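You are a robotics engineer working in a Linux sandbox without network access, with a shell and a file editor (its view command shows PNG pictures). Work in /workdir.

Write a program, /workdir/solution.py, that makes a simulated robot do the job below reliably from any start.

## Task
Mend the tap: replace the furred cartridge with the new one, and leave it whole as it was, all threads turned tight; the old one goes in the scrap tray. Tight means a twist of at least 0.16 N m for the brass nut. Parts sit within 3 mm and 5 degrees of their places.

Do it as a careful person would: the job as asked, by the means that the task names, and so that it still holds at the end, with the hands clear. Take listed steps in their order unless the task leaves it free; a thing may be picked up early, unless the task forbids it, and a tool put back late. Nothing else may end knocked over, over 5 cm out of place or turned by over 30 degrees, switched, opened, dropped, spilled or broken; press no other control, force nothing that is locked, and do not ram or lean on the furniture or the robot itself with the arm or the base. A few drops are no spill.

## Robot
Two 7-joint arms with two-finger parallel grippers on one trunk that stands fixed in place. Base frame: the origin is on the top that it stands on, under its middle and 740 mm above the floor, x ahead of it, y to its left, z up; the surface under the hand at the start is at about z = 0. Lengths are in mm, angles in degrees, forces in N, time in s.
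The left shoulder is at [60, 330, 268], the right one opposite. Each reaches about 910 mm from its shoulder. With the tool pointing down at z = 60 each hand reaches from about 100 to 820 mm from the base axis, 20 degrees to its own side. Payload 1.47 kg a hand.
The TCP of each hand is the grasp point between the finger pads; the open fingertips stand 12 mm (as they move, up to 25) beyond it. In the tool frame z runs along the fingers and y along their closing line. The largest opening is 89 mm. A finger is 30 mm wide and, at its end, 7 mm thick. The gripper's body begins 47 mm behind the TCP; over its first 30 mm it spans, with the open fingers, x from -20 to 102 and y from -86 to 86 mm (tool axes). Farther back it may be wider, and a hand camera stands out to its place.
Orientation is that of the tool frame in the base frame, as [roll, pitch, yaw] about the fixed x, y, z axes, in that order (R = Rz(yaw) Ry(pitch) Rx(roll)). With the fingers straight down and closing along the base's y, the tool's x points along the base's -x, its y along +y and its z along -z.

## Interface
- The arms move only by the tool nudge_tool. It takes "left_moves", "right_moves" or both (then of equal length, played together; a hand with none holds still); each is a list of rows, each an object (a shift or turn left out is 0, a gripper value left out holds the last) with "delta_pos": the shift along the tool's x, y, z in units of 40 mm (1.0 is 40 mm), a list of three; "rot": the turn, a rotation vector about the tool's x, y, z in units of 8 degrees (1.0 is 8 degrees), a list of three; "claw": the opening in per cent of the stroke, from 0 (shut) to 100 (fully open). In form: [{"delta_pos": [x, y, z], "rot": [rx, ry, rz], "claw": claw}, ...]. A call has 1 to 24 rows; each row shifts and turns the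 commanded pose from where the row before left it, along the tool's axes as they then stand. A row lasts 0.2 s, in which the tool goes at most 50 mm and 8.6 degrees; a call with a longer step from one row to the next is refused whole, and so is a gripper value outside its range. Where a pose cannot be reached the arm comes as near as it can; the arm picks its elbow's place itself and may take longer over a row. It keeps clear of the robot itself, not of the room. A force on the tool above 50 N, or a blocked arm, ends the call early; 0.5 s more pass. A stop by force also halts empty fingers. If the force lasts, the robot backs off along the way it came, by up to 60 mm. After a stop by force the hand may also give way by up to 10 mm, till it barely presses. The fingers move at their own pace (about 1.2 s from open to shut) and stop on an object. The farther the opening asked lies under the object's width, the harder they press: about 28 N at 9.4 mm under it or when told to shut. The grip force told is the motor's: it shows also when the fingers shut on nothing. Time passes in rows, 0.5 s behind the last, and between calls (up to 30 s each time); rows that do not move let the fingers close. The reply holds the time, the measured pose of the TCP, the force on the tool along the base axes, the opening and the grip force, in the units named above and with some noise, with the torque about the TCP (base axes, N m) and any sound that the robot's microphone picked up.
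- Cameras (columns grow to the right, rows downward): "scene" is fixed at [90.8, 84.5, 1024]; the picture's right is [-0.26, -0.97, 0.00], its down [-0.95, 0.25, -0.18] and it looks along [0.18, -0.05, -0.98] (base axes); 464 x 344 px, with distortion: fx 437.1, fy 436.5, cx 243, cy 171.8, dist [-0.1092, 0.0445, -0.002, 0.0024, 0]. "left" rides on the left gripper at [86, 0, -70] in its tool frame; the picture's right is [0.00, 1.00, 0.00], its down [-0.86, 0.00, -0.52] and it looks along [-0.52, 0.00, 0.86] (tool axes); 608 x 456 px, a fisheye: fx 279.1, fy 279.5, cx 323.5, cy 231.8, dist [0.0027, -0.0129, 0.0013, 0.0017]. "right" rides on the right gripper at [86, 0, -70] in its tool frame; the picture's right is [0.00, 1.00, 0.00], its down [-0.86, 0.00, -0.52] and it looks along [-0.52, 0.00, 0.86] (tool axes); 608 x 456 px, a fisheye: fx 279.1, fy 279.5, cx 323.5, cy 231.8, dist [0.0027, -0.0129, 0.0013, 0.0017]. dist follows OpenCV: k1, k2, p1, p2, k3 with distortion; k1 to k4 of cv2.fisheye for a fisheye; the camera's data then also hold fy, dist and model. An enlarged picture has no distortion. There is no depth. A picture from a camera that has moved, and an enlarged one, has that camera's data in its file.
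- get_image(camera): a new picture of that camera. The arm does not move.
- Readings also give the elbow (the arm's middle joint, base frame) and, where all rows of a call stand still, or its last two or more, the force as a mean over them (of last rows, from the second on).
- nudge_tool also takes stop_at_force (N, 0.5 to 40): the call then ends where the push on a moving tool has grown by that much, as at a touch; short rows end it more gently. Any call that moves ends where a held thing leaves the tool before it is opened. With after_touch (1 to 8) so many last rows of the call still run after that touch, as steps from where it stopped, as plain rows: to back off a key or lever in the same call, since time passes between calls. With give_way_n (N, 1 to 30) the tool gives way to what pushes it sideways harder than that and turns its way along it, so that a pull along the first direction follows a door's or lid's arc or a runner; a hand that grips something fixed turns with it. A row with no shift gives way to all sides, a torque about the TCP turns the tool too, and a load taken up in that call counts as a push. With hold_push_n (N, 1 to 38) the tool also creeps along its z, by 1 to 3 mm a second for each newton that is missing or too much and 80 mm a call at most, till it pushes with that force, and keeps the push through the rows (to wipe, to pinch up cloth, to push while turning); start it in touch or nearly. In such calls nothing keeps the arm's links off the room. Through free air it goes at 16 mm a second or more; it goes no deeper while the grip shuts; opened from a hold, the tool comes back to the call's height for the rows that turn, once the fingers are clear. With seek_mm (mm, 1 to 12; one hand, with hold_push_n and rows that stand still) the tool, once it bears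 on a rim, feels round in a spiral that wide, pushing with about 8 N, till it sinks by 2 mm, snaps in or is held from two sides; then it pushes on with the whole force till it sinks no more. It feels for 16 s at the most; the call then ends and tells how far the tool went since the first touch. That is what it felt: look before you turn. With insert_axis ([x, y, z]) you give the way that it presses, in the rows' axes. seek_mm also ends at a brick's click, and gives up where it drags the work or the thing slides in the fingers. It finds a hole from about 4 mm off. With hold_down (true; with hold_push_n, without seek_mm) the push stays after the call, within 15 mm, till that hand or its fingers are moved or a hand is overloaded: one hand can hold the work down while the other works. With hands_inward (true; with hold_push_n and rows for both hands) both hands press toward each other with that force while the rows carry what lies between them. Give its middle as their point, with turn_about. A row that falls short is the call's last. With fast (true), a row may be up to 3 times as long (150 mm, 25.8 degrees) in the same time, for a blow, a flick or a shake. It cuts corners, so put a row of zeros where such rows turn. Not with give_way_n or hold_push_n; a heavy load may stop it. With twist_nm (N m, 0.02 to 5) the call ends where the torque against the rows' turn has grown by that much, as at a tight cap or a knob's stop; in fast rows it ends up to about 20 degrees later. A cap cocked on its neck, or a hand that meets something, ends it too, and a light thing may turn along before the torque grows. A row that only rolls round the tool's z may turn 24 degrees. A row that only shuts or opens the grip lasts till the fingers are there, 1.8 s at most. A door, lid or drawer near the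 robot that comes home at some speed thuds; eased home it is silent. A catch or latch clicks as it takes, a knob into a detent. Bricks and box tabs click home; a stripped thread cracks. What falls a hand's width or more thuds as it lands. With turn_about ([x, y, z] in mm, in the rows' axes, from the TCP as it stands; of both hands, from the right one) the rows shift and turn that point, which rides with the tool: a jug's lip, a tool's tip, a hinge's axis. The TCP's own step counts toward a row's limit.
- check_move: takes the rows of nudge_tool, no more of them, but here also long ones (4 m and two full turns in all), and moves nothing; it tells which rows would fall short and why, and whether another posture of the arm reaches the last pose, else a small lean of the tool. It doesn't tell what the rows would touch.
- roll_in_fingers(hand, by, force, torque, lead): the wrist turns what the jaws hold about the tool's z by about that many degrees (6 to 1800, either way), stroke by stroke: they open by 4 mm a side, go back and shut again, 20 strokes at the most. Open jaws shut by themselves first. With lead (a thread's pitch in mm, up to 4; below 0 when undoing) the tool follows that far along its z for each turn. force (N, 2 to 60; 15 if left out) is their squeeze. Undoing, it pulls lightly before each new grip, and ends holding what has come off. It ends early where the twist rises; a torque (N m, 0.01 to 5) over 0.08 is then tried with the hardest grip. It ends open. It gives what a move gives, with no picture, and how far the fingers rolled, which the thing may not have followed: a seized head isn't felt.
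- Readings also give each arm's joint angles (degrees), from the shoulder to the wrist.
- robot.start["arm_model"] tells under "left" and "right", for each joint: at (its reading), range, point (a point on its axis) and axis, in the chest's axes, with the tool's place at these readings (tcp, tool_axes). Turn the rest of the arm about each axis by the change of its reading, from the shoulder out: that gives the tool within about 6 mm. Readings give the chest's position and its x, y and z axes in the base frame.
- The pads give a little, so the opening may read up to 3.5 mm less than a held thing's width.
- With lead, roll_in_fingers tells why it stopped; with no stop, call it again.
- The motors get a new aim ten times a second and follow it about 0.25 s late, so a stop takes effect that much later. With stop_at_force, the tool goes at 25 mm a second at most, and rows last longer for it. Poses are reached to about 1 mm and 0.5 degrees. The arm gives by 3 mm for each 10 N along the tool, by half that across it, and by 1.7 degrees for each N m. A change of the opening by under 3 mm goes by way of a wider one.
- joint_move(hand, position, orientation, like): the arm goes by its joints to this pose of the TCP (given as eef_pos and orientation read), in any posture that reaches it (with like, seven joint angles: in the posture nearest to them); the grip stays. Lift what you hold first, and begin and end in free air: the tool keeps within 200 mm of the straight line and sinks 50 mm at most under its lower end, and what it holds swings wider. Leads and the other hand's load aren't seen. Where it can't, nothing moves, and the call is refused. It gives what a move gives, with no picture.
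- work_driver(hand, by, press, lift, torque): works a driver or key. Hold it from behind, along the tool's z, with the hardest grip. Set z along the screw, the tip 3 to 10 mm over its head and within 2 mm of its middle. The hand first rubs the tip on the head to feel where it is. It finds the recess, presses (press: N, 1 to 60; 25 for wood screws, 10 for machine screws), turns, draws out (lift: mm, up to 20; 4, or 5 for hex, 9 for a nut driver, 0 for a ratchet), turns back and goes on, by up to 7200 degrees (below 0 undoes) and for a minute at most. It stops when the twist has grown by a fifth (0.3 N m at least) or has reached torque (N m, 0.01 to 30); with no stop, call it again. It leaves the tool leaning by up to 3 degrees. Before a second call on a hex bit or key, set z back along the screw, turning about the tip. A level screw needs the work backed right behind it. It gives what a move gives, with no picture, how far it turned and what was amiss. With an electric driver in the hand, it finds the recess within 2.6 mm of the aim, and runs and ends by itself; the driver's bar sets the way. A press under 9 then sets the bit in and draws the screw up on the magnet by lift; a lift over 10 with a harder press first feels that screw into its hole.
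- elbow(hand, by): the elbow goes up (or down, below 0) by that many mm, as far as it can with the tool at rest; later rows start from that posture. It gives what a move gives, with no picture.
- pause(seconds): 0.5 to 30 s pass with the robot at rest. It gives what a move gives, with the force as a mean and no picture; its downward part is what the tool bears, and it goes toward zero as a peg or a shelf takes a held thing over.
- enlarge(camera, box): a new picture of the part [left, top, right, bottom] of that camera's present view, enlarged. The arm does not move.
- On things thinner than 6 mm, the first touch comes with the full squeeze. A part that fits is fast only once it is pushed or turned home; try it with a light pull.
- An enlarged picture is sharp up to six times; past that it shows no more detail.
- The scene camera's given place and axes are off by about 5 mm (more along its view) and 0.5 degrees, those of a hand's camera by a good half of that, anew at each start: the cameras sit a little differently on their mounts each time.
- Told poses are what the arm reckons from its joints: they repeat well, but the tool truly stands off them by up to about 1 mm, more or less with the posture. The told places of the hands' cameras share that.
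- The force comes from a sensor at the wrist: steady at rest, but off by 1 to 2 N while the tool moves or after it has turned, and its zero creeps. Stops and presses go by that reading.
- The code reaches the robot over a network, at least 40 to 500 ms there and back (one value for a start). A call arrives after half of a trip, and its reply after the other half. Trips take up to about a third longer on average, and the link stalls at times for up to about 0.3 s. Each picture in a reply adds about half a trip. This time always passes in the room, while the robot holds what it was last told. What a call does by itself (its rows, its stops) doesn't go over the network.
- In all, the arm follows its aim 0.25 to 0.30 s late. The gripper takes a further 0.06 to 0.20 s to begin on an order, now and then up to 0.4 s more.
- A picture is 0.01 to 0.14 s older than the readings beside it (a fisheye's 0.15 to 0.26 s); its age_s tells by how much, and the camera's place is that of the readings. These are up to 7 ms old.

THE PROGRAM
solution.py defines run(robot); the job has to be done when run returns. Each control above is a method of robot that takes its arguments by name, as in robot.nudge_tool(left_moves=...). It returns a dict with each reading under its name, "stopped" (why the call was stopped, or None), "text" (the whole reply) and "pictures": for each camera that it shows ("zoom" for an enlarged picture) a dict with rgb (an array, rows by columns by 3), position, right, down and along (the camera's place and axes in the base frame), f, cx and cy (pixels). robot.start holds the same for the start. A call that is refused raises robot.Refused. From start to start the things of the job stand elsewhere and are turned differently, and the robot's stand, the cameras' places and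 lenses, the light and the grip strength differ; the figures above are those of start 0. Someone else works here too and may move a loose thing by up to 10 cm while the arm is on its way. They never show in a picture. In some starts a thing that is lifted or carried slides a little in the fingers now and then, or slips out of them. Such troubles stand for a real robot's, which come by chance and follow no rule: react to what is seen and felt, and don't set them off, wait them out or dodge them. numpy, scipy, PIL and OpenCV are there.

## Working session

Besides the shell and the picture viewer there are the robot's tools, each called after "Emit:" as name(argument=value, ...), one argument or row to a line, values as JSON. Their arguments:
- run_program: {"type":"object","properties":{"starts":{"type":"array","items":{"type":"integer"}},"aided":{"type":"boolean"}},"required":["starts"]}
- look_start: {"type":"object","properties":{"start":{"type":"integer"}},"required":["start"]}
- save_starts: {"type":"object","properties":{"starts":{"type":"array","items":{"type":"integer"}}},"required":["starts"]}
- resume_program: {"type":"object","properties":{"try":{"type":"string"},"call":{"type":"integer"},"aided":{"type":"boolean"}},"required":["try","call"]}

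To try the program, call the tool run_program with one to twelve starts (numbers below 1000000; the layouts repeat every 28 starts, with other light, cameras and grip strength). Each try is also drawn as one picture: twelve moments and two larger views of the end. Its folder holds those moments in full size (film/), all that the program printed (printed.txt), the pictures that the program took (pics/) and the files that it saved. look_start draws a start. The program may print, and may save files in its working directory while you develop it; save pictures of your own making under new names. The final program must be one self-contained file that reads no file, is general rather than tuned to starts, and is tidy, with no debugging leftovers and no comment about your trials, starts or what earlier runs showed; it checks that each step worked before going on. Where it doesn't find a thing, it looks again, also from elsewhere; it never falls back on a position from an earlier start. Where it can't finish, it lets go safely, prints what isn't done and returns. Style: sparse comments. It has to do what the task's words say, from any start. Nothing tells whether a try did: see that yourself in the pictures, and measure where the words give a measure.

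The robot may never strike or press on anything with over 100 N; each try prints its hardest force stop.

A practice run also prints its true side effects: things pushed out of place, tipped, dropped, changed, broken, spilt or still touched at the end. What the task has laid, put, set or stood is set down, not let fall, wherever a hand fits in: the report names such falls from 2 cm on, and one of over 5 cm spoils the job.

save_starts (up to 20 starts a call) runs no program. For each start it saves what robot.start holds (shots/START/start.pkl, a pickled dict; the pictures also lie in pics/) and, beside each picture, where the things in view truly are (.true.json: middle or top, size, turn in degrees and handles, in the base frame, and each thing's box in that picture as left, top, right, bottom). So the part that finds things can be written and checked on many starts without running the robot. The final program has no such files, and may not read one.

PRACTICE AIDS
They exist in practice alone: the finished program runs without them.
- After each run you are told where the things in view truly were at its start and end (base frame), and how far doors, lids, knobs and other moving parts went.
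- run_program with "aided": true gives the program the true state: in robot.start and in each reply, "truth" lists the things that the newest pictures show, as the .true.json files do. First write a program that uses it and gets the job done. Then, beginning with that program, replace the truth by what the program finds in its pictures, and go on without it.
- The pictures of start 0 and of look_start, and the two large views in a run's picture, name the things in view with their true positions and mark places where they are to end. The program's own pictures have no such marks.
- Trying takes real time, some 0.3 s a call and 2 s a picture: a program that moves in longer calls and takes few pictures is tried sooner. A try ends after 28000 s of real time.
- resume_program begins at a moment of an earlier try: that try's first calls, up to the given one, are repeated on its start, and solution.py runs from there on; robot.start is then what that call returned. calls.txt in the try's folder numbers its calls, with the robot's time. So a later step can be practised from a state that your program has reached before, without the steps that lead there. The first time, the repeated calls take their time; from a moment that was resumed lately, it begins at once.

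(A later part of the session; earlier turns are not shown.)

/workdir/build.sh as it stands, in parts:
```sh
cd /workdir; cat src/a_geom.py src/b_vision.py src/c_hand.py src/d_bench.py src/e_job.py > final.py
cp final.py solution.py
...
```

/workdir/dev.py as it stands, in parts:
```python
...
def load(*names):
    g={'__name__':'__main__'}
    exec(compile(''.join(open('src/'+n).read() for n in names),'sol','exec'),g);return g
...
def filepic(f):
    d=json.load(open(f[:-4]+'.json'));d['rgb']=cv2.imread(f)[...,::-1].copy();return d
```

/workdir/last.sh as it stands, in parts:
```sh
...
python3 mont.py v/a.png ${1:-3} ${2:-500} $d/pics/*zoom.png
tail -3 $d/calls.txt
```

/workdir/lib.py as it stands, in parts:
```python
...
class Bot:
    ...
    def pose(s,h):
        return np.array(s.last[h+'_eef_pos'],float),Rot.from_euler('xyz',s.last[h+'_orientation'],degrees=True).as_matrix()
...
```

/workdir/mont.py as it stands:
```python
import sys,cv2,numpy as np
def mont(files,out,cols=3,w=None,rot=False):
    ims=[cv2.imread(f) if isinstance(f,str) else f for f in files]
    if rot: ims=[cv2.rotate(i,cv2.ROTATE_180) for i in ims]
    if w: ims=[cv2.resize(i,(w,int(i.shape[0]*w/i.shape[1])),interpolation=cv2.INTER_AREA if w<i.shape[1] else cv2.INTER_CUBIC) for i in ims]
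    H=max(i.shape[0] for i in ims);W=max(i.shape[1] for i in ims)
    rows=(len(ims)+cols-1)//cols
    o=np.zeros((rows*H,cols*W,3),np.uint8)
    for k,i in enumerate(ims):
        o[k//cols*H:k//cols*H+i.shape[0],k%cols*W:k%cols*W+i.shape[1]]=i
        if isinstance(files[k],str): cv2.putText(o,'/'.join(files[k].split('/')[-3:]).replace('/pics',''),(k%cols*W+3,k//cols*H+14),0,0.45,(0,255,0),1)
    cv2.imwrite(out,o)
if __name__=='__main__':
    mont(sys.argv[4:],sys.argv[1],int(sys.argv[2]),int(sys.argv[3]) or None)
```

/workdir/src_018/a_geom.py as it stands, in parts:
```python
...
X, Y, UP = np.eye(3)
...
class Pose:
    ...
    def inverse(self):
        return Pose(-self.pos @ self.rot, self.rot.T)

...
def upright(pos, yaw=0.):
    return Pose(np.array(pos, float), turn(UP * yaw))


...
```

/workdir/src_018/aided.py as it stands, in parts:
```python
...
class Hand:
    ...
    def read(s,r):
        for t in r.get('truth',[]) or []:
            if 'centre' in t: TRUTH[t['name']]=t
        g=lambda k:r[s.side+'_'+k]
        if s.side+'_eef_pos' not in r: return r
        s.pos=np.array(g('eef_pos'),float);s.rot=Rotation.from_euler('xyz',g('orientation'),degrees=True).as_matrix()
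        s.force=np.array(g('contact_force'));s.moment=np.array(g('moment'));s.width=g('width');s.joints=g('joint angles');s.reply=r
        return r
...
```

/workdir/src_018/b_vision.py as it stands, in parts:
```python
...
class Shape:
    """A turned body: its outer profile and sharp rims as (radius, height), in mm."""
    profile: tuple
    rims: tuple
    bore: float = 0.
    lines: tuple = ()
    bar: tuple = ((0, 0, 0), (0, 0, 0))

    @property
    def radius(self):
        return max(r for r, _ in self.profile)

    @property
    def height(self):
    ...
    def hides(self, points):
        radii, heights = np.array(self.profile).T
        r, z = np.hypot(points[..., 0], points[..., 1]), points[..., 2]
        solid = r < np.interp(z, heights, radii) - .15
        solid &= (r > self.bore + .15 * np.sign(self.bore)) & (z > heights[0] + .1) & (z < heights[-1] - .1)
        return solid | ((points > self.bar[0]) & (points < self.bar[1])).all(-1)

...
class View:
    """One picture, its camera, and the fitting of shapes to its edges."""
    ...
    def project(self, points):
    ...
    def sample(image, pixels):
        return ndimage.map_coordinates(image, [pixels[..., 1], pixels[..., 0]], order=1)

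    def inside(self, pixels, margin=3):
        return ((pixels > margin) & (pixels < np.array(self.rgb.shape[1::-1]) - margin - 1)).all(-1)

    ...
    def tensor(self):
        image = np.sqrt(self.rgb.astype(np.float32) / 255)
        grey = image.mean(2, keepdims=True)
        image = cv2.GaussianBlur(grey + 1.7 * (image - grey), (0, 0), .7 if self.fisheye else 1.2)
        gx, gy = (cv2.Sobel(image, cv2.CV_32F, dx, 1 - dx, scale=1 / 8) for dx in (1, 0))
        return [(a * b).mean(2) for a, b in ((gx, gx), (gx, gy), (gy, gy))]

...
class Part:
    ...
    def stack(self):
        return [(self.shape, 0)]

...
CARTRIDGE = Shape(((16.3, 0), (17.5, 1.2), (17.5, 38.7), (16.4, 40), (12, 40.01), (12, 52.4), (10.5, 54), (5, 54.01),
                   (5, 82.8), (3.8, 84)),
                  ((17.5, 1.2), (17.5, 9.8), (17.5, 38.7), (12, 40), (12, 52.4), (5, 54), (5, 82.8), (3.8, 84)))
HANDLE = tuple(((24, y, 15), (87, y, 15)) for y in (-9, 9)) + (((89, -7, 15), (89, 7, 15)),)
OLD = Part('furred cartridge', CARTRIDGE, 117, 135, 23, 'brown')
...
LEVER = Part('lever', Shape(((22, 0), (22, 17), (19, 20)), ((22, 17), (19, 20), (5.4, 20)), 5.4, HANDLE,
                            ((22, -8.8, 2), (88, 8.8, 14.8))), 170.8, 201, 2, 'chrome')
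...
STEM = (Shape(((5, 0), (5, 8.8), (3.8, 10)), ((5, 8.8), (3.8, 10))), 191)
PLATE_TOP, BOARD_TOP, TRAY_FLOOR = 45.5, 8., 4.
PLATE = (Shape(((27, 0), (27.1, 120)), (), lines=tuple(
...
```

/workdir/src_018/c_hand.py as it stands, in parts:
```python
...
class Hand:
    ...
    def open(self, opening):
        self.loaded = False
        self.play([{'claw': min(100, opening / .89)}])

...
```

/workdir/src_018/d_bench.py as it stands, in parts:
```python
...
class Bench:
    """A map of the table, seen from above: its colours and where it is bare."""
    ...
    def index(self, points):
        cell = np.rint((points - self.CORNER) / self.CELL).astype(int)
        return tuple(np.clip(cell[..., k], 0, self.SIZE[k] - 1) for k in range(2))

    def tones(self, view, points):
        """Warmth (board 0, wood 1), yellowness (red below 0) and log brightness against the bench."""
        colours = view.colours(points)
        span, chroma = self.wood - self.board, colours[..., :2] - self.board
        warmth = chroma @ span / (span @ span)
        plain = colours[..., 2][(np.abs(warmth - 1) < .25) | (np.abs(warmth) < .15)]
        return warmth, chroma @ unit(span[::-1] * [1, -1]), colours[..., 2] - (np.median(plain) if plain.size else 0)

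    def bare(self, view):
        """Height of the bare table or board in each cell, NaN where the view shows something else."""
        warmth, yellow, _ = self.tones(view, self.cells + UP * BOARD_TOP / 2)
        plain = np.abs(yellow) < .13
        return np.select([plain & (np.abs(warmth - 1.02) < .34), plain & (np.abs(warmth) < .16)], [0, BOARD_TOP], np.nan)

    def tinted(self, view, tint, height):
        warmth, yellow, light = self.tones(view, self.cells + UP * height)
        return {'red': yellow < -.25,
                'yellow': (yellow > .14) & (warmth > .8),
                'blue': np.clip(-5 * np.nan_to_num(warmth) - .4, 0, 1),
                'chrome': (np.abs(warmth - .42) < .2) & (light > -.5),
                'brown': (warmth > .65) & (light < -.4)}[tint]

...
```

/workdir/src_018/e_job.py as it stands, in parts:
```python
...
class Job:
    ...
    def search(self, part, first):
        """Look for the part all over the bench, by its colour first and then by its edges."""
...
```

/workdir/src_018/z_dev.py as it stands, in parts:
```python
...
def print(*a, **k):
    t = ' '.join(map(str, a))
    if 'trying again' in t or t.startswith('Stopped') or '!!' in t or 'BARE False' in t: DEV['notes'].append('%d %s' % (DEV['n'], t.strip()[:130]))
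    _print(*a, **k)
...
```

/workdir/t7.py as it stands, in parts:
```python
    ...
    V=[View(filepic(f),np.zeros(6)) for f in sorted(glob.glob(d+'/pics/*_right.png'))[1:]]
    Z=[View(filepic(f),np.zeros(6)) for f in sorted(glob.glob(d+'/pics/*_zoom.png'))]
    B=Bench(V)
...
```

Emit:
resume_program(
  try="018_start8",
  call=270,
  aided=true,
)

```text
start 8: the program ran to its end; ended at 667 s after 140 calls; force stops 0; side effects: mixer lever is still touched; picture: runs/019_start8/film.png
truly, at the start (base frame, mm): mixer tap middle [335.0, 243.0, 72.0], turned -88.0 degrees; new cartridge middle [327.0, 45.0, 50.0], turned -17.0 degrees; chrome shroud middle [337.0, 196.0, 146.0], turned -88.0 degrees; tap lever middle [336.0, 230.0, 181.0], turned -88.0 degrees; lever cap middle [337.0, 196.0, 198.0], turned -88.0 degrees; scrap tray top [215.0, -11.0, 12.0], turned 74.0 degrees; mixer tap leaflet middle [615.0, 130.0, 133.0], turned -90.0 degrees; blue work board middle [336.0, 144.0, 4.0], turned -89.0 degrees; scrap tray middle [215.0, -11.0, 22.0], turned 74.0 degrees
truly, at the end (base frame, mm): mixer tap middle [335.0, 243.0, 72.0], turned -88.0 degrees; new cartridge middle [337.0, 196.0, 159.0], turned 28.0 degrees; chrome shroud middle [337.0, 196.0, 146.0], turned -88.0 degrees; tap lever middle [334.0, 231.0, 212.0], turned -88.0 degrees; lever cap middle [167.0, 97.0, 7.0], turned -88.0 degrees; furred cartridge middle [213.0, -10.0, 54.0], turned -75.0 degrees; scrap tray top [215.0, -11.0, 12.0], turned 74.0 degrees; blue work board middle [336.0, 144.0, 4.0], turned -89.0 degrees; mixer tap leaflet middle [615.0, 130.0, 133.0], turned -90.0 degrees; scrap tray middle [215.0, -11.0, 22.0], turned 74.0 degrees
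1] stop 1 F [-0.47 -0.62 -0.  ] M [ 0.05 -0.08 -0.  ] | press [-0.14  1.15  8.71] F [-0.69 -0.23  0.4 ] M [ 0.02  0.05 -0.01]
stop5 off 0.0 -1.6 e [ 0.2  -0.03  0.21] -> [-0.23 -1.1  16.59] stop 0 F [-0.41  0.38  1.3 ] M [-0.03 -0.02 -0.  ]
stop12 off 0.0 0.0 e [-0.4  0.7  0.7] -> [ 0.14 -0.28 16.8 ] stop 0 F [-0.08 -0.41  0.8 ] M [-0.09 -0.05 -0.  ]
stop12 off -0.8 0.0 e [-0.13  0.1  -0.  ] -> [-0.59  0.39 16.7 ] stop 0 F [0.3  0.11 0.8 ] M [ 0.   -0.05 -0.  ]
stop12 off -1.6 0.0 e [-0.37 -0.7   0.3 ] -> [-1.66 -0.36 16.5 ] stop 0 F [ 0.01 -0.1   0.9 ] M [-0.03 -0.   -0.01]
stop12 off -2.4 0.0 e [-0.4  0.6  0.8] -> [-1.97 -0.17 15.8 ] stop 0 F [ 0.52 -0.38  0.8 ] M [-0.06 -0.07 -0.01]
stop12 off -3.2 0.0 e [-0.34 -0.5   0.69] -> [-2.79  0.19 16.21] stop 0 F [ 3.21 -0.06  0.89] M [-0.05 -0.   -0.01]
stop12 off 0.8 0.0 e [ 0.03 -0.2   0.3 ] -> [ 0.1   0.52 15.7 ] stop 0 F [-2.67 -0.72 -0.4 ] M [ 0.   -0.05 -0.  ]
stop12 off 0.0 0.8 e [ 0.2  -0.03 -0.2 ] -> [-0.11  0.91 16.51] stop 0 F [-0.39 -0.12  1.  ] M [ 0.02 -0.02 -0.  ]
stop12 off 0.0 -0.8 e [-0.3  -0.27  0.  ] -> [-0.24 -0.8  17.1 ] stop 0 F [-0.01  0.3   0.6 ] M [ 0.03 -0.05 -0.  ]
stop12 off 0.0 1.6 e [-0.7  -0.17 -0.41] -> [-0.42  1.   15.71] stop 0 F [-0.11  0.19  0.8 ] M [ 0.04 -0.01 -0.01]
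stop12 off 0.0 -1.6 e [-0.3   0.17 -0.19] -> [-0.23 -1.1  16.19] stop 0 F [-2.46  1.4  -0.49] M [-0.06 -0.04 -0.  ]
give off 0.0 0.0 e [ 0.3  0.2 -0.2] -> [-0.3  0.6 15.8] stop 0 F [-0.28 -0.42  0.5 ] M [-0.05 -0.02 -0.01]
give off -0.8 0.0 e [-0.33 -0.4   0.2 ] -> [-0.17 -0.19 16.4 ] stop 0 F [-0.1  -0.01  0.8 ] M [-0.02 -0.01 -0.  ]
give off -1.6 0.0 e [ 0.33 -0.3   0.2 ] -> [-1.78  0.03 16.7 ] stop 0 F [0.5  0.02 0.8 ] M [ 0.01 -0.07 -0.  ]
give off -2.4 0.0 e [ 0.6 -0.  -0.8] -> [-2.09  0.33 15.31] stop 0 F [ 0.51 -0.08  0.8 ] M [0.02 0.09 0.  ]
give off -3.2 0.0 e [-0.04 -0.1  -0.31] -> [-2.27 -0.28 15.5 ] stop 0 F [0.5  0.12 1.  ] M [-0.    0.08 -0.01]
give off 0.8 0.0 e [-0.27  0.3  -0.3 ] -> [ 0.32  0.03 15.3 ] stop 0 F [-2.78 -0.42  0.1 ] M [-0.11 -0.05 -0.  ]
give off 0.0 0.8 e [-0.5   0.17  0.1 ] -> [-0.07  0.01 16.8 ] stop 0 F [-0.1   0.09  0.9 ] M [ 0.01 -0.03 -0.01]
give off 0.0 -0.8 e [0.2  0.33 0.  ] -> [-0.15 -0.5  16.7 ] stop 0 F [-0.09 -0.11  0.9 ] M [-0.05 -0.03 -0.01]
give off 0.0 1.6 e [ 0.2  -0.27 -0.11] -> [-0.32  1.1  16.41] stop 0 F [-0.49 -0.33  0.7 ] M [0.02 0.02 0.  ]
give off 0.0 -1.6 e [-0.4  -0.23  0.51] -> [-0.52 -1.21 15.79] stop 0 F [-0.34  0.88  0.51] M [ 0.01 -0.02 -0.01]
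```

```bash
cd /workdir && head -12 runs/019_start8/printed.txt | cut -c1-260
```

```text
start [336.5 198.  231.1] 92.49999999999999
stop5 off 0.0 0.0 e [-0.1  0.1  0.3] -> [ 0.11 -0.04  8.1 ] stop 1 F [-0.41  0.18  1.3 ] M [ 0.04  0.   -0.  ] | press [ 0.12 -0.04  9.1 ] F [-0.02  0.39  0.9 ] M [ 0.07 -0.03 -0.  ]
stop5 off -0.8 0.0 e [ 0.77 -0.3  -0.5 ] -> [-0.8   0.48 15.3 ] stop 0 F [-0.3  -0.02  0.9 ] M [-0.    0.04  0.  ]
stop5 off -1.6 0.0 e [0.13 0.7  0.5 ] -> [-1.19  0.36 16.8 ] stop 0 F [0.29 0.21 0.8 ] M [ 0.04 -0.04 -0.  ]
stop5 off -2.4 0.0 e [-0.1 -0.2  0.1] -> [-2.38  0.11 16.8 ] stop 0 F [ 0.21 -0.19  0.3 ] M [-0.02 -0.   -0.01]
stop5 off -3.2 0.0 e [-0.14  0.4  -0.41] -> [-2.37 -0.09 15.8 ] stop 0 F [0.48 0.42 0.5 ] M [ 0.05  0.01 -0.  ]
stop5 off 0.8 0.0 e [0.03 0.   0.3 ] -> [0.5  0.28 7.6 ] stop 1 F [-0.3  -0.02  1.  ] M [-0.01 -0.05 -0.  ] | press [0.5  0.37 8.9 ] F [-0.11  0.19  0.9 ] M [ 0.03 -0.02 -0.  ]
stop5 off 0.0 0.8 e [-0.1  -0.03 -0.4 ] -> [-0.4  0.6 15.6] stop 0 F [ 0.  -0.   0.8] M [ 0.01 -0.02 -0.  ]
stop5 off 0.0 -0.8 e [ 0.5  -0.67 -0.1 ] -> [-0.25 -0.6  16.6 ] stop 0 F [-0.31  0.18  0.5 ] M [-0.    0.   -0.01]
stop5 off 0.0 1.6 e [-0.1   0.23 -0.41] -> [-0.14  1.16  7.11] stop 1 F [-0.47 -0.62 -0.  ] M [ 0.05 -0.08 -0.  ] | press [-0.14  1.15  8.71] F [-0.69 -0.23  0.4 ] M [ 0.02  0.05 -0.01]
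stop5 off 0.0 -1.6 e [ 0.2  -0.03  0.21] -> [-0.23 -1.1  16.59] stop 0 F [-0.41  0.38  1.3 ] M [-0.03 -0.02 -0.  ]
stop12 off 0.0 0.0 e [-0.4  0.7  0.7] -> [ 0.14 -0.28 16.8 ] stop 0 F [-0.08 -0.41  0.8 ] M [-0.09 -0.05 -0.  ]
```

```bash
cd /workdir && grep -n "lean [6-9][0-9]\.[0-9] yaw" runs/018_start4/printed.txt | grep fit | head; ls runs/018_start5/pics | tr '\n' ' ' | cut -c1-900; grep -n "SEEN nut\|HELD nut" runs/018_start4/printed.txt runs/018_start12/printed.txt | cut -c1-170 | head -20
```

```text
25:      fit n=23 pos [190.78 -61.45  13.28] lean 89.5 yaw -177.5 match 0.55
185:      fit n=150 pos [192.   -61.72  16.46] lean 90.2 yaw 2.2 match 0.68
195:      fit n=160 pos [ 431.95 -361.21   76.69] lean 90.2 yaw -124.3 match 0.80
204:      fit n=168 pos [ 432.23 -361.39   16.44] lean 90.1 yaw -127.0 match 0.78
000_left.json 000_left.png 000_right.json 000_right.png 000_scene.json 000_scene.png 003_right.json 003_right.png 006_right.json 006_right.png 008_right.json 008_right.png 009_zoom.json 009_zoom.png 012_zoom.json 012_zoom.png 014_zoom.json 014_zoom.png 017_zoom.json 017_zoom.png 020_zoom.json 020_zoom.png 023_zoom.json 023_zoom.png 025_zoom.json 025_zoom.png 028_right.json 028_right.png 029_zoom.json 029_zoom.png 032_zoom.json 032_zoom.png 043_right.json 043_right.png 047_zoom.json 047_zoom.png 056_zoom.json 056_zoom.png 068_right.json 068_right.png 072_zoom.json 072_zoom.png 081_zoom.json 081_zoom.png 093_right.json 093_right.png 096_zoom.json 096_zoom.png 105_zoom.json 105_zoom.png 148_right.json 148_right.png 152_zoom.json 152_zoom.png 159_zoom.json 159_zoom.png 169_right.json 169_right.png 171_zoom.json 171_zoom.png 177_zoom.json 177_zoom.png 179_right.json 179_right.png 183_zoom.jso
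runs/018_start4/printed.txt:103:   SEEN nut [353.49  79.45 143.75] true [353.0, 79.0, 144.0] yaw -71.0 tilt 0 @151
runs/018_start4/printed.txt:145:   HELD nut True [-0.02 -0.47 36.65] [ 0.1   0.41 -0.01] true [144.0, 143.0, 77.0] yaw -17.0 tilt 1 @226
runs/018_start4/printed.txt:249:   SEEN nut [144.48 144.15  16.46] true [144.0, 144.0, 17.0] yaw -17.0 tilt 0 @385
runs/018_start4/printed.txt:258:   HELD nut True [-0.36 -0.37 36.3 ] [-0.17 -0.14  0.16] true [362.0, 56.0, 241.0] yaw -27.0 tilt 0 @399
runs/018_start12/printed.txt:136:   SEEN nut [367.64  91.01 143.4 ] true [367.0, 92.0, 144.0] yaw -93.0 tilt 0 @180
runs/018_start12/printed.txt:178:   HELD nut True [-2.83 -0.36 36.58] [ 0.06 -0.33 -0.  ] true [384.0, -290.0, 77.0] yaw -68.0 tilt 0 @254
runs/018_start12/printed.txt:243:   SEEN nut [ 385.68 -287.41   15.92] true [385.0, -287.0, 17.0] yaw -68.0 tilt 0 @335
runs/018_start12/printed.txt:256:   SEEN nut None true [439.0, -287.0, 24.0] yaw -88.0 tilt 90 @352
runs/018_start12/printed.txt:269:   SEEN nut [ 438.96 -287.58   23.06] true [439.0, -287.0, 24.0] yaw -88.0 tilt 90 @369
runs/018_start12/printed.txt:279:   HELD nut True [-18.03  -0.31   9.59] [ -0.15 -90.13  -0.15] true [424.0, -332.0, 84.0] yaw -15.0 tilt 90 @387
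runs/018_start12/printed.txt:285:   SEEN nut [ 425.27 -332.22   23.35] true [425.0, -331.0, 24.0] yaw -15.0 tilt 90 @396
runs/018_start12/printed.txt:294:   HELD nut True [-26.76  -0.28  21.27] [ -0.25 -69.8   -0.06] true [420.0, -348.0, 78.0] yaw 14.0 tilt 0 @412
runs/018_start12/printed.txt:305:   SEEN nut [ 422.09 -349.76   15.93] true [422.0, -349.0, 17.0] yaw 14.0 tilt 0 @431
runs/018_start12/printed.txt:314:   HELD nut True [-0.02 -0.31 36.05] [-0.04 -0.1  -0.02] true [365.0, 67.0, 241.0] yaw 26.0 tilt 0 @445
runs/018_start12/printed.txt:370:   SEEN nut [367.91  90.86 143.58] true [367.0, 92.0, 144.0] yaw 29.0 tilt 0 @553
```

```bash
cd /workdir && python3 mont.py v/a.png 4 480 runs/018_start5/fit_044.jpg runs/018_start5/fit_056.jpg runs/018_start5/fit_235.jpg runs/018_start5/fit_242.jpg runs/018_start5/fit_249.jpg runs/018_start12/fit_203.jpg runs/018_start12/fit_205.jpg runs/018_start12/fit_209.jpg runs/018_start12/fit_219.jpg runs/018_start12/fit_224.jpg runs/018_start12/fit_232.jpg runs/018_start12/fit_243.jpg
```

```text
(no output)
```

View /workdir/v/a.png

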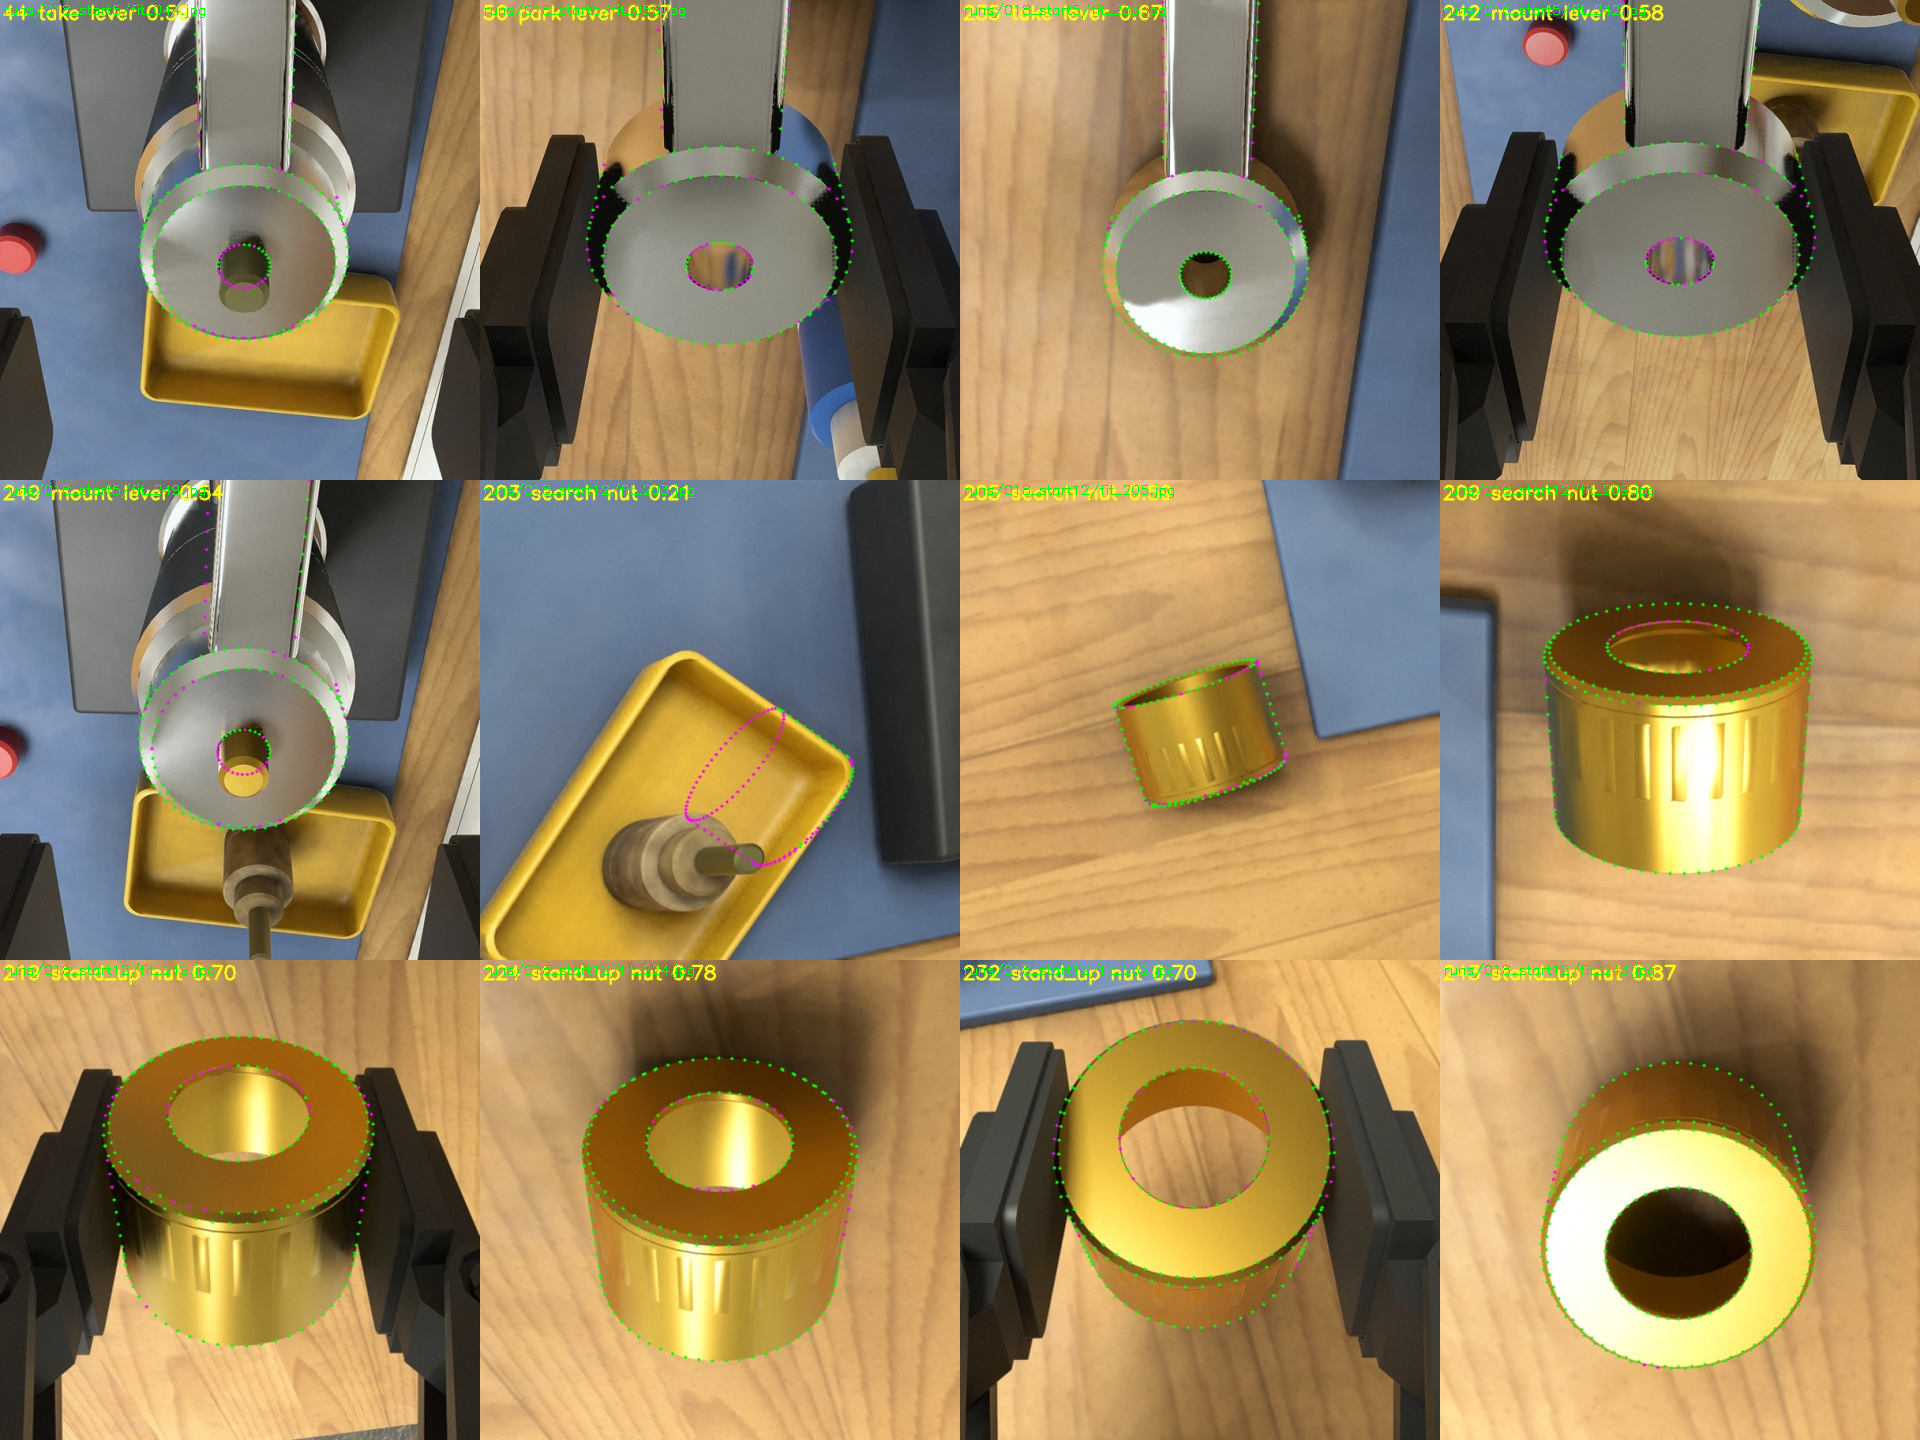

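```bash
cd /workdir && cat > t8.py <<'EOF'
from dev import *
import re,sys
g=load('a_geom.py','b_vision.py');globals().update(g)
from scipy.signal import find_peaks
def cases(run,part,kinds=('SEEN','HELD')):
    L=open(run+'/printed.txt').read().split('\n');cal=None;fits=[]
    for l in L:
        if l.startswith('   CAL'):cal=np.array(l[8:l.index(']')].split(),float)
        m=re.search(r'fit n=(\d+) pos \[(.*?)\] lean (\S+) yaw (\S+) match (\S+)',l)
        if m:fits.append((int(m[1]),np.array(m[2].split(),float),float(m[3]),float(m[4]),float(m[5])))
        if any(l.startswith('   %s %s'%(k,part)) for k in kinds) and 'None' not in l:
            n=fits[-1][0];f=max((f for f in fits if f[0]==n),key=lambda f:f[4])
            calls=[c for c in open(run+'/calls.txt').read().split('\n')]
            yield l[3:7],f,cal,l
def zoomfile(run,pos,cal):
    best=None
    for j in sorted(glob.glob(run+'/pics/*_zoom.json')):
        yield j
def nthzoom(run,n):
    calls=[c for c in open(run+'/calls.txt').read().split('\n') if c.strip()]
    k=sum(1 for c in calls if 'enlarge' in c and int(re.findall(r'\d+',c)[0])<=n)
    return sorted(glob.glob(run+'/pics/*_zoom.png'))[k-1]
if __name__=='__main__':
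  for s in (5,8,10,13):
    run='runs/018_start%d'%s
    for kind,f,cal,l in cases(run,'lever'):
        v=View(filepic(nthzoom(run,f[0])),cal)
        hub=replace(LEVER.shape,lines=())
        fit=v.fit([(hub,0)],upright(f[1],f[3]),(1,1,1,1.5,1.5,0))
        out=[]
        for x0 in (30,42):
            ys=np.arange(-13,13,.1);xs=np.arange(x0-4,x0+4,.5)
            P=np.stack(np.broadcast_arrays(xs[:,None],ys[None],15.),-1)
            px=v.project(fit.pose(P))
            if not v.inside(px).all():continue
            S=np.sqrt(v.sample(v.tensor[0]+v.tensor[2],px)).mean(0)
            pk,_=find_peaks(S,height=.012)
            out.append(' '.join('%.1f(%d)'%(ys[i],S[i]*100) for i in pk))
        print(s,kind,'z%.0f cam'%f[1][2],fit.pose.inverse()(v.camera.pos).round(),'%.2f'%fit.match,' | '.join(out))
EOF
head -3 runs/018_start5/calls.txt; python3 t8.py
```

```text
1 2.2 s nudge_tool
2 4.5 s nudge_tool
3 4.9 s get_image
5 SEEN z171 cam [ 80.   1. 138.] 0.69 -12.7(1) -8.9(8) -7.8(11) -7.2(9) 7.2(3) 7.7(3) 8.3(5) 8.7(5) 11.2(1) 11.5(1) 11.7(1) 12.4(1) | -12.8(2) -11.7(1) -11.1(1) -10.5(1) -9.8(1) -8.9(16) -7.8(8) -7.2(7) 7.2(4) 7.8(7) 8.2(5) 9.0(10) 11.7(1) 12.3(1)
5 HELD z59 cam [82.  1. 96.] 0.69 -9.1(6) -8.2(10) -7.6(11) 7.2(10) 7.7(5) 8.1(7) 8.5(11)
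5 SEEN z-0 cam [ 84.   2. 201.] 0.81 -9.0(6) -8.4(10) -7.8(10) -7.2(6) 7.0(6) 7.6(8) 8.1(3) 8.8(5) | -12.1(1) -9.0(6) -8.4(9) -7.8(10) -7.1(8) 7.0(6) 7.6(4) 8.0(2) 8.6(6)
5 HELD z225 cam [83.  3. 92.] 0.69 -12.6(2) -11.7(2) -10.2(1) -9.7(1) -8.9(8) -8.1(8) -7.5(10) 7.5(9) 8.0(8) 8.9(6)
5 SEEN z171 cam [ 77.   5. 151.] 0.66 -11.6(1) -10.1(8) -8.9(9) -8.3(7) 6.0(3) 6.5(4) 7.0(4) 7.7(4) | -12.4(5) -10.5(14) -9.5(7) -8.9(5) 5.5(4) 6.1(3) 6.7(1) 7.4(9)
8 SEEN z171 cam [ 81.  -3. 138.] 0.63 -11.8(1) -11.0(1) -9.0(8) -7.9(12) -7.3(10) 7.3(6) 8.1(7) 8.8(3) 11.3(1) 12.7(1) | -12.7(1) -12.1(1) -11.5(1) -10.8(1) -10.0(1) -9.0(16) -7.9(9) -7.3(8) 7.0(6) 7.6(6) 8.0(3) 8.9(10) 11.1(1) 12.3(3) 12.5(3) 12.7(3)
8 HELD z67 cam [81. -3. 97.] 0.70 -8.9(7) -7.9(8) -7.4(10) 7.4(8) 7.9(7) 8.9(7)
8 SEEN z8 cam [ 82.  -3. 195.] 0.71 -8.9(9) -7.9(8) -7.5(5) -7.1(2) 6.4(7) 7.3(8) 8.5(6) | -9.0(8) -8.1(10) -7.6(8) 6.4(7) 7.3(8) 8.3(5)
8 SEEN z8 cam [ 84.  -2. 194.] 0.73 -8.9(9) -8.0(8) -7.5(5) 6.5(7) 7.3(8) 8.4(4) | -9.0(9) -8.1(9) -7.5(7) 6.6(5) 7.3(8) 8.3(4)
8 HELD z224 cam [85. -2. 95.] 0.69 -8.9(9) -8.2(6) -7.4(11) 7.4(10) 8.0(6) 8.5(8) 8.9(10) | -9.0(8) -8.1(6) -7.5(3) 7.5(2) 7.9(2) 8.2(5) 8.6(5) 8.9(5)
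8 SEEN z171 cam [ 77.   1. 154.] 0.65 -12.6(1) -11.3(1) -10.6(1) -9.0(8) -7.8(8) -7.2(8) 7.1(6) 7.6(6) 8.0(4) 8.8(4) 12.1(1) 12.4(1) 12.6(1) | -12.9(2) -12.5(2) -12.3(2) -11.5(1) -10.9(1) -10.2(1) -9.0(16) -7.9(7) -7.3(6) 6.9(4) 7.6(4) 8.2(1) 8.9(9) 11.4(1) 12.5(2)
8 SEEN z171 cam [ 79.  -3. 139.] 0.67 -12.8(1) -11.8(1) -8.9(8) -7.8(11) -7.3(10) 7.2(2) 7.6(5) 8.1(6) 8.8(4) 10.5(1) 11.6(1) 12.2(1) 12.5(1) | -12.4(1) -11.8(1) -11.2(1) -10.5(1) -8.9(16) -7.9(8) -7.3(7) 7.0(5) 7.6(5) 8.1(1) 8.9(9) 11.5(2) 12.0(2) 12.4(3)
8 HELD z226 cam [79. -3. 98.] 0.65 -9.0(7) -8.1(10) -7.4(9) 7.4(7) 8.0(7) 8.4(9) 8.9(9)
8 SEEN z171 cam [ 78.  -3. 154.] 0.70 -11.9(1) -11.6(1) -10.5(1) -10.3(1) -9.0(9) -7.8(9) -7.2(9) 7.2(3) 7.7(4) 8.1(5) 8.9(5) 10.9(1) 11.9(1) 12.5(1) | -12.8(2) -12.2(1) -11.4(2) -10.7(1) -9.9(2) -9.0(16) -7.9(7) -7.3(6) 6.9(5) 7.6(5) 8.3(1) 8.9(8) 9.8(2) 11.0(2) 12.0(2)
10 SEEN z171 cam [ 85.  -1. 142.] 0.63 -12.6(1) -12.1(1) -11.8(2) -9.0(5) -7.9(11) -7.3(8) 7.0(2) 7.5(5) 8.1(4) 8.6(3) 11.7(1) 12.5(1) | -12.5(1) -11.9(1) -11.3(1) -10.5(1) -9.9(1) -9.0(14) -7.8(9) -7.3(6) 7.0(6) 7.6(5) 8.0(2) 8.9(9) 11.9(1) 12.4(1)
10 HELD z60 cam [ 85.   0. 101.] 0.68 -8.7(6) -7.9(9) -7.4(10) 7.5(10) 7.9(4) 8.7(8) | -8.7(5) -7.9(7) -7.5(3) 7.1(7) 7.7(8) 8.1(4) 8.7(3)
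10 SEEN z-1 cam [ 88.   0. 208.] 0.72 -8.5(8) -7.8(8) -7.2(4) 6.7(8) 7.6(4) 8.7(4) | -12.1(1) -9.0(5) -8.3(7) -7.7(8) -7.1(6) 6.8(7) 7.7(3) 8.3(4)
10 HELD z225 cam [ 89.  -2. 103.] 0.65 -11.2(1) -10.5(1) -9.9(1) -8.1(8) -7.3(7) -6.6(10) 8.2(10) 8.9(6) 9.5(7)
10 SEEN z171 cam [ 85.  -4. 155.] 0.68 -12.7(2) -11.6(2) -11.0(2) -10.8(2) -8.9(6) -7.8(9) -7.2(8) 7.7(7) 8.2(3) 8.7(3) 11.6(1) 12.3(1) | -12.2(2) -11.7(2) -11.0(1) -9.0(13) -7.8(8) -7.2(6) 7.1(6) 7.7(5) 8.1(2) 9.0(9) 12.1(2) 12.3(3) 12.5(3) 12.7(3)
13 SEEN z171 cam [ 80.   1. 137.] 0.65 -12.3(1) -12.0(1) -11.7(1) -10.9(1) -9.9(1) -9.0(6) -7.9(12) -7.3(9) 7.2(9) 7.7(11) 8.5(5) 8.9(4) 11.0(1) 11.8(1) 12.6(1) | -12.4(2) -11.8(2) -11.1(1) -9.8(1) -9.0(16) -7.9(8) -7.4(8) 7.0(5) 7.6(4) 8.2(9) 9.0(3)
13 HELD z60 cam [81.  0. 96.] 0.68 -9.0(6) -8.0(8) -7.5(10) 7.3(7) 8.0(7) 8.5(7)
13 SEEN z-1 cam [ 85.   1. 202.] 0.75 -11.3(1) -9.1(9) -7.7(8) -7.2(6) 7.0(4) 7.6(3) 8.5(3) | -11.0(1) -9.1(9) -7.7(10) -7.2(7) 7.0(6) 7.6(3) 8.0(2) 8.5(2)
13 HELD z225 cam [85.  1. 94.] 0.71 -11.6(1) -9.6(1) -8.9(11) -8.1(7) -7.4(11) 7.5(11) 8.0(7) 8.9(12) 10.3(1) 12.6(1) | -8.9(8) -8.1(6) -7.5(3) 7.5(2) 8.0(5) 9.0(6)
13 SEEN z171 cam [ 82.   4. 150.] 0.63 -11.9(1) -11.7(1) -10.8(1) -9.9(1) -9.0(7) -7.8(9) -7.2(8) 7.1(5) 7.6(6) 8.5(7) 9.0(3) 10.6(1) 10.9(1) 12.0(1) 12.5(1) | -11.8(2) -11.4(2) -11.0(2) -9.0(17) -7.8(9) -7.3(9) 7.1(4) 8.2(9) 8.7(4) 9.1(3) 10.5(1) 11.1(1) 12.5(1)
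```

```bash
cd /workdir && python3 - <<'EOF'
import re
p='src/b_vision.py';s=open(p).read()
s=s.replace('''    """A turned body: its outer profile and sharp rims as (radius, height), in mm."""
    profile: tuple
    rims: tuple
    bore: float = 0.
''','''    """A turned body: its outer profile, sharp rims and bore as (radius, height), in mm."""
    profile: tuple
    rims: tuple
    bore: tuple = ((-1, 0),)
''')
s=s.replace('''        radii, heights = np.array(self.profile).T
        r, z = np.hypot(points[..., 0], points[..., 1]), points[..., 2]
        solid = r < np.interp(z, heights, radii) - .15
        solid &= (r > self.bore + .15 * np.sign(self.bore)) & (z > heights[0] + .1) & (z < heights[-1] - .1)
''','''        r, z = np.hypot(points[..., 0], points[..., 1]), points[..., 2]
        inner, outer = (np.interp(z, *np.array(wall).T[::-1]) for wall in (self.bore, self.profile))
        solid = (r > inner + .15) & (r < outer - .15) & (z > .1) & (z < self.height - .1)
''')
a=s.index("HANDLE = ");b=s.index("PLATE_TOP, BOARD_TOP")
s=s[:a]+'''HANDLE = tuple(((24, side * y, z), (86, side * y, z)) for y, z in ((7.3, 15), (8, 15), (9, 14), (8, 1.9)) for side in (-1, 1))
OLD = Part('furred cartridge', CARTRIDGE, 117, 135, 23, 'brown')
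NEW = replace(OLD, name='new cartridge', tint='blue')
NUT = Part('nut', Shape(((23.75, 0), (23.75, 32), (22.75, 33)),
                        ((22, 0), (23.75, 0), (23.75, 32), (22.75, 33), (12.6, 33)),
                        ((22, 0), (20.6, 2), (20.6, 29.5), (12.6, 29.6))), 127.4, 141, 13, 'yellow')
SHROUD = Part('shroud', Shape(((27, 0), (27, 39), (25, 43), (20, 46)),
                              ((25.5, 0), (27, 0), (27, 39), (25, 43), (20, 46), (12.8, 46)),
                              ((25.5, 0), (24.3, 2), (24.3, 40), (12.8, 43))), 123, 160, 20, 'chrome')
LEVER = Part('lever', Shape(((22, 0), (22, 17), (19, 20)), ((7, 0), (22, 0), (22, 17), (19, 20), (5.4, 20)),
                            ((7, 0), (5.4, 2)), HANDLE, ((22, -8.8, 2.1), (88, 8.8, 14.8))), 170.8, 201, 2, 'chrome')
CAP = Part('cap', Shape(((12, 0), (12, 12), (10, 14)), ((5.2, 1.4), (6.6, 0), (12, 0), (12, 12), (10, 14)),
                        ((6.6, 0), (5.2, 1.4), (5.2, 11), (-1, 11.1))), 191, 201, 2.5, 'red')
NECK = (Shape(((27, 0), (27, 63), (20.2, 63.01), (20.2, 75)), ((27, 63), (17.9, 73.8), (19.1, 75), (20.2, 75)),
              ((17.9, 0),)), 60)
STEM = (Shape(((5, 0), (5, 8.8), (3.8, 10)), ((5, 8.8), (3.8, 10))), 191)
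'''+s[b:]
open(p,'w').write(s)
EOF
cat > t9.py <<'EOF'
from t8 import *
g=load('a_geom.py','b_vision.py','c_hand.py','d_bench.py');globals().update(g)
run='runs/018_start7'
cal=np.array([ 0.04,-1.41,-3.13,-0.07,-0.16,-0.09])
views=[View(filepic(run+'/pics/%s_right.png'%n),np.zeros(6)) for n in ('004','006')]
b=Bench(views);ims=[]
for n in ('289','296','302','314'):
    v=View(filepic(run+'/pics/%s_right.png'%n),cal)
    w,y,l=b.tones(v,b.cells+UP*15)
    i=b.index(np.array([407,-334,0]));print(n,np.c_[w[i[0]-2:i[0]+3,i[1]-2],y[i[0]-2:i[0]+3,i[1]-2],l[i[0]-2:i[0]+3,i[1]-2]].T)
    px=v.project(b.cells+UP*15);rgb=np.stack([v.sample(v.rgb[...,2-k].astype(float),px) for k in range(3)],-1)
    ims+=[rgb.astype(np.uint8),cv2.cvtColor(np.nan_to_num(np.clip(w*160+40,0,255)).astype(np.uint8),8),np.stack([b.tinted(v,'chrome',15),np.isnan(b.bare(v))&np.isfinite(w),0*w>1],-1).astype(np.uint8)*255]
mont(ims,'v/a.png',3,620)
EOF
python3 t9.py
```

```text
5 SEEN z171 cam [ 80.   1. 138.] 0.69 -12.7(1) -8.9(8) -7.8(11) -7.2(9) 7.2(3) 7.7(3) 8.3(5) 8.7(5) 11.7(1) 12.4(1) | -12.8(2) -11.8(1) -11.2(1) -10.5(1) -9.8(1) -8.9(16) -7.8(8) -7.2(7) 7.2(4) 7.8(7) 8.2(5) 9.0(10) 11.7(1) 12.3(1)
5 HELD z59 cam [82.  1. 96.] 0.71 -9.1(6) -8.2(10) -7.6(11) 7.3(10) 7.7(5) 8.1(7) 8.5(11)
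5 SEEN z-0 cam [ 84.   2. 201.] 0.81 -8.9(6) -8.4(10) -7.8(10) -7.2(6) 7.0(6) 7.6(8) 8.1(3) 8.8(5) | -12.1(1) -9.0(6) -8.4(9) -7.8(10) -7.1(8) 7.0(6) 7.6(4) 8.0(2) 8.6(6)
5 HELD z225 cam [83.  3. 92.] 0.70 -12.6(2) -11.7(2) -10.3(1) -9.7(1) -8.9(8) -8.1(8) -7.5(10) 7.5(9) 8.0(9) 8.9(6)
5 SEEN z171 cam [ 77.   5. 151.] 0.65 -12.8(1) -11.6(1) -10.1(8) -8.9(9) -8.3(7) 6.0(3) 6.5(4) 7.0(4) 7.7(4) | -12.4(5) -10.5(14) -9.5(7) -8.9(5) 5.5(4) 6.1(3) 6.7(1) 7.4(9)
8 SEEN z171 cam [ 81.  -2. 138.] 0.64 -11.8(1) -11.0(1) -9.0(8) -7.9(12) -7.3(10) 7.3(6) 7.7(4) 8.1(7) 8.8(3) 11.3(1) 12.7(1) | -12.7(1) -12.1(1) -11.5(1) -10.8(1) -10.0(1) -9.0(16) -7.9(9) -7.3(8) 7.1(6) 7.6(6) 8.0(3) 8.9(10) 11.1(1) 12.5(3) 12.7(3)
8 HELD z67 cam [81. -3. 97.] 0.70 -8.9(7) -7.9(8) -7.4(10) 7.4(8) 7.9(7) 8.9(7)
8 SEEN z8 cam [ 82.  -3. 195.] 0.68 -8.9(9) -7.9(8) -7.5(5) -7.1(2) 6.4(7) 7.3(8) 8.5(6) | -9.0(8) -8.1(10) -7.6(8) 6.4(7) 7.3(8) 8.3(5)
8 SEEN z8 cam [ 84.  -2. 194.] 0.70 -8.9(9) -8.0(8) -7.5(5) 6.5(7) 7.3(8) 8.4(4) | -9.0(9) -8.1(9) -7.5(7) 6.7(5) 7.3(8) 8.3(4)
8 HELD z224 cam [85. -2. 95.] 0.72 -8.9(9) -8.2(6) -7.4(11) 7.4(10) 8.0(6) 8.5(8) 8.9(10) | -9.0(8) -8.1(6) -7.5(3) 7.5(2) 7.9(2) 8.3(5) 8.6(5) 8.9(5)
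8 SEEN z171 cam [ 77.   1. 154.] 0.65 -12.6(1) -10.5(1) -9.0(8) -7.8(8) -7.2(8) 7.1(5) 7.6(6) 8.0(4) 8.9(4) 12.1(1) 12.4(1) 12.6(1) | -12.9(2) -12.4(2) -11.6(1) -11.0(1) -10.3(1) -9.0(16) -7.9(7) -7.3(6) 7.0(4) 7.7(4) 8.2(1) 8.9(9) 11.5(1) 12.6(2)
8 SEEN z171 cam [ 78.  -2. 140.] 0.67 -12.9(1) -11.8(1) -9.0(8) -7.8(11) -7.3(10) 7.2(2) 7.6(5) 8.1(6) 8.9(4) 10.5(1) 11.6(1) 12.2(1) 12.7(1) | -12.5(1) -11.9(1) -11.3(1) -10.5(1) -9.8(1) -9.0(16) -7.9(8) -7.3(6) 7.0(5) 7.7(5) 8.1(1) 8.9(9) 11.5(2) 12.1(2) 12.4(2) 12.6(3)
8 HELD z226 cam [79. -3. 98.] 0.67 -9.0(7) -8.1(10) -7.4(9) 7.4(7) 8.0(7) 8.4(9) 8.9(9)
8 SEEN z171 cam [ 78.  -3. 154.] 0.69 -11.9(1) -11.6(1) -10.5(1) -10.3(1) -9.0(9) -7.8(9) -7.2(9) 7.2(3) 7.7(4) 8.1(5) 8.9(5) 11.0(1) 11.9(1) 12.5(1) | -12.8(2) -12.2(1) -11.4(2) -10.7(1) -9.9(2) -9.0(16) -7.9(7) -7.3(6) 6.9(5) 7.6(5) 8.3(1) 8.9(8) 9.8(2) 11.0(2) 12.0(2)
10 SEEN z171 cam [ 85.  -1. 143.] 0.64 -12.8(1) -12.6(1) -12.1(1) -11.8(2) -9.0(5) -7.9(11) -7.3(8) 7.0(2) 7.5(5) 8.2(4) 8.7(3) 11.7(1) 12.5(1) | -12.5(1) -11.9(1) -11.4(1) -10.6(1) -9.9(1) -9.0(14) -7.9(9) -7.3(6) 7.0(6) 7.6(5) 8.0(2) 8.9(9) 12.0(1) 12.5(1)
10 HELD z60 cam [ 85.   0. 101.] 0.68 -8.8(6) -7.9(9) -7.4(10) 7.5(11) 7.9(4) 8.7(8) | -8.7(5) -7.9(7) -7.5(3) 7.1(7) 7.7(9) 8.1(4) 8.7(3)
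10 SEEN z-1 cam [ 88.  -0. 208.] 0.72 -8.5(8) -7.8(8) -7.2(4) 6.7(8) 7.6(4) 8.7(4) | -12.1(1) -9.0(5) -8.3(7) -7.7(8) -7.0(6) 6.8(7) 7.7(3) 8.3(4)
10 HELD z225 cam [ 89.  -2. 103.] 0.67 -11.2(1) -10.5(1) -9.9(2) -8.1(8) -7.3(7) -6.6(10) 8.2(10) 8.9(6) 9.5(7)
10 SEEN z171 cam [ 85.  -4. 155.] 0.68 -12.7(2) -11.6(2) -11.0(2) -10.8(2) -8.9(6) -7.8(9) -7.2(8) 7.7(7) 8.2(3) 8.7(3) 11.6(1) 12.3(1) | -12.2(2) -11.7(2) -11.0(1) -10.8(1) -9.0(13) -7.8(8) -7.2(6) 7.1(6) 7.7(5) 8.1(2) 9.0(9) 12.1(2) 12.3(3) 12.5(3) 12.7(3)
13 SEEN z171 cam [ 80.   1. 137.] 0.65 -12.5(1) -11.7(1) -10.9(1) -9.9(1) -9.0(6) -7.9(12) -7.4(10) 7.2(9) 7.7(11) 8.6(5) 8.9(4) 11.2(1) 11.8(1) 12.6(1) | -12.3(2) -12.1(2) -11.8(2) -11.1(1) -10.6(1) -9.9(1) -9.1(16) -8.0(8) -7.4(8) 7.0(5) 7.6(4) 8.2(9) 8.7(3) 9.0(3)
13 HELD z60 cam [81.  0. 96.] 0.68 -9.0(6) -8.0(8) -7.5(10) 7.3(7) 8.0(7) 8.5(7)
13 SEEN z-1 cam [ 85.   1. 202.] 0.75 -11.3(1) -9.1(9) -7.7(8) -7.2(6) 7.0(4) 7.6(3) 8.5(3) | -11.0(1) -9.1(9) -7.7(10) -7.2(7) 7.0(6) 7.6(3) 8.0(2) 8.5(2)
13 HELD z225 cam [85.  1. 94.] 0.72 -11.6(1) -9.6(1) -8.9(11) -8.1(7) -7.4(11) 7.5(11) 8.0(7) 8.9(12) 10.3(1) 12.7(1) | -8.9(8) -8.1(6) -7.6(3) 7.5(2) 8.0(5) 9.0(6)
13 SEEN z171 cam [ 82.   4. 150.] 0.62 -12.1(1) -11.9(1) -11.7(1) -10.8(1) -9.9(1) -9.0(7) -7.8(9) -7.2(8) 7.1(5) 7.6(6) 8.5(7) 9.0(3) 10.6(1) 10.9(1) 12.0(1) 12.5(1) | -11.4(2) -11.0(2) -9.0(17) -7.9(9) -7.3(9) 7.1(4) 8.2(10) 8.7(4) 9.1(3) 10.5(1) 11.1(1) 12.5(1)
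289 [[ 0.85  0.7   0.59  0.55  0.52]
 [-0.05 -0.05 -0.05 -0.04 -0.03]
 [-0.14 -0.08 -0.1  -0.2  -0.29]]
296 [[ 0.75  0.59  0.49  0.45  0.48]
 [-0.03 -0.01  0.01  0.02  0.02]
 [ 0.02  0.15  0.22  0.18  0.01]]
302 [[ 0.8   0.73  0.63  0.52  0.52]
 [-0.05 -0.05 -0.04 -0.01 -0.  ]
 [-0.11 -0.19 -0.26 -0.11 -0.18]]
314 [[ 0.8   0.65  0.54  0.48  0.49]
 [-0.05 -0.02 -0.01  0.01  0.02]
 [-0.07 -0.01 -0.01 -0.02 -0.15]]
```

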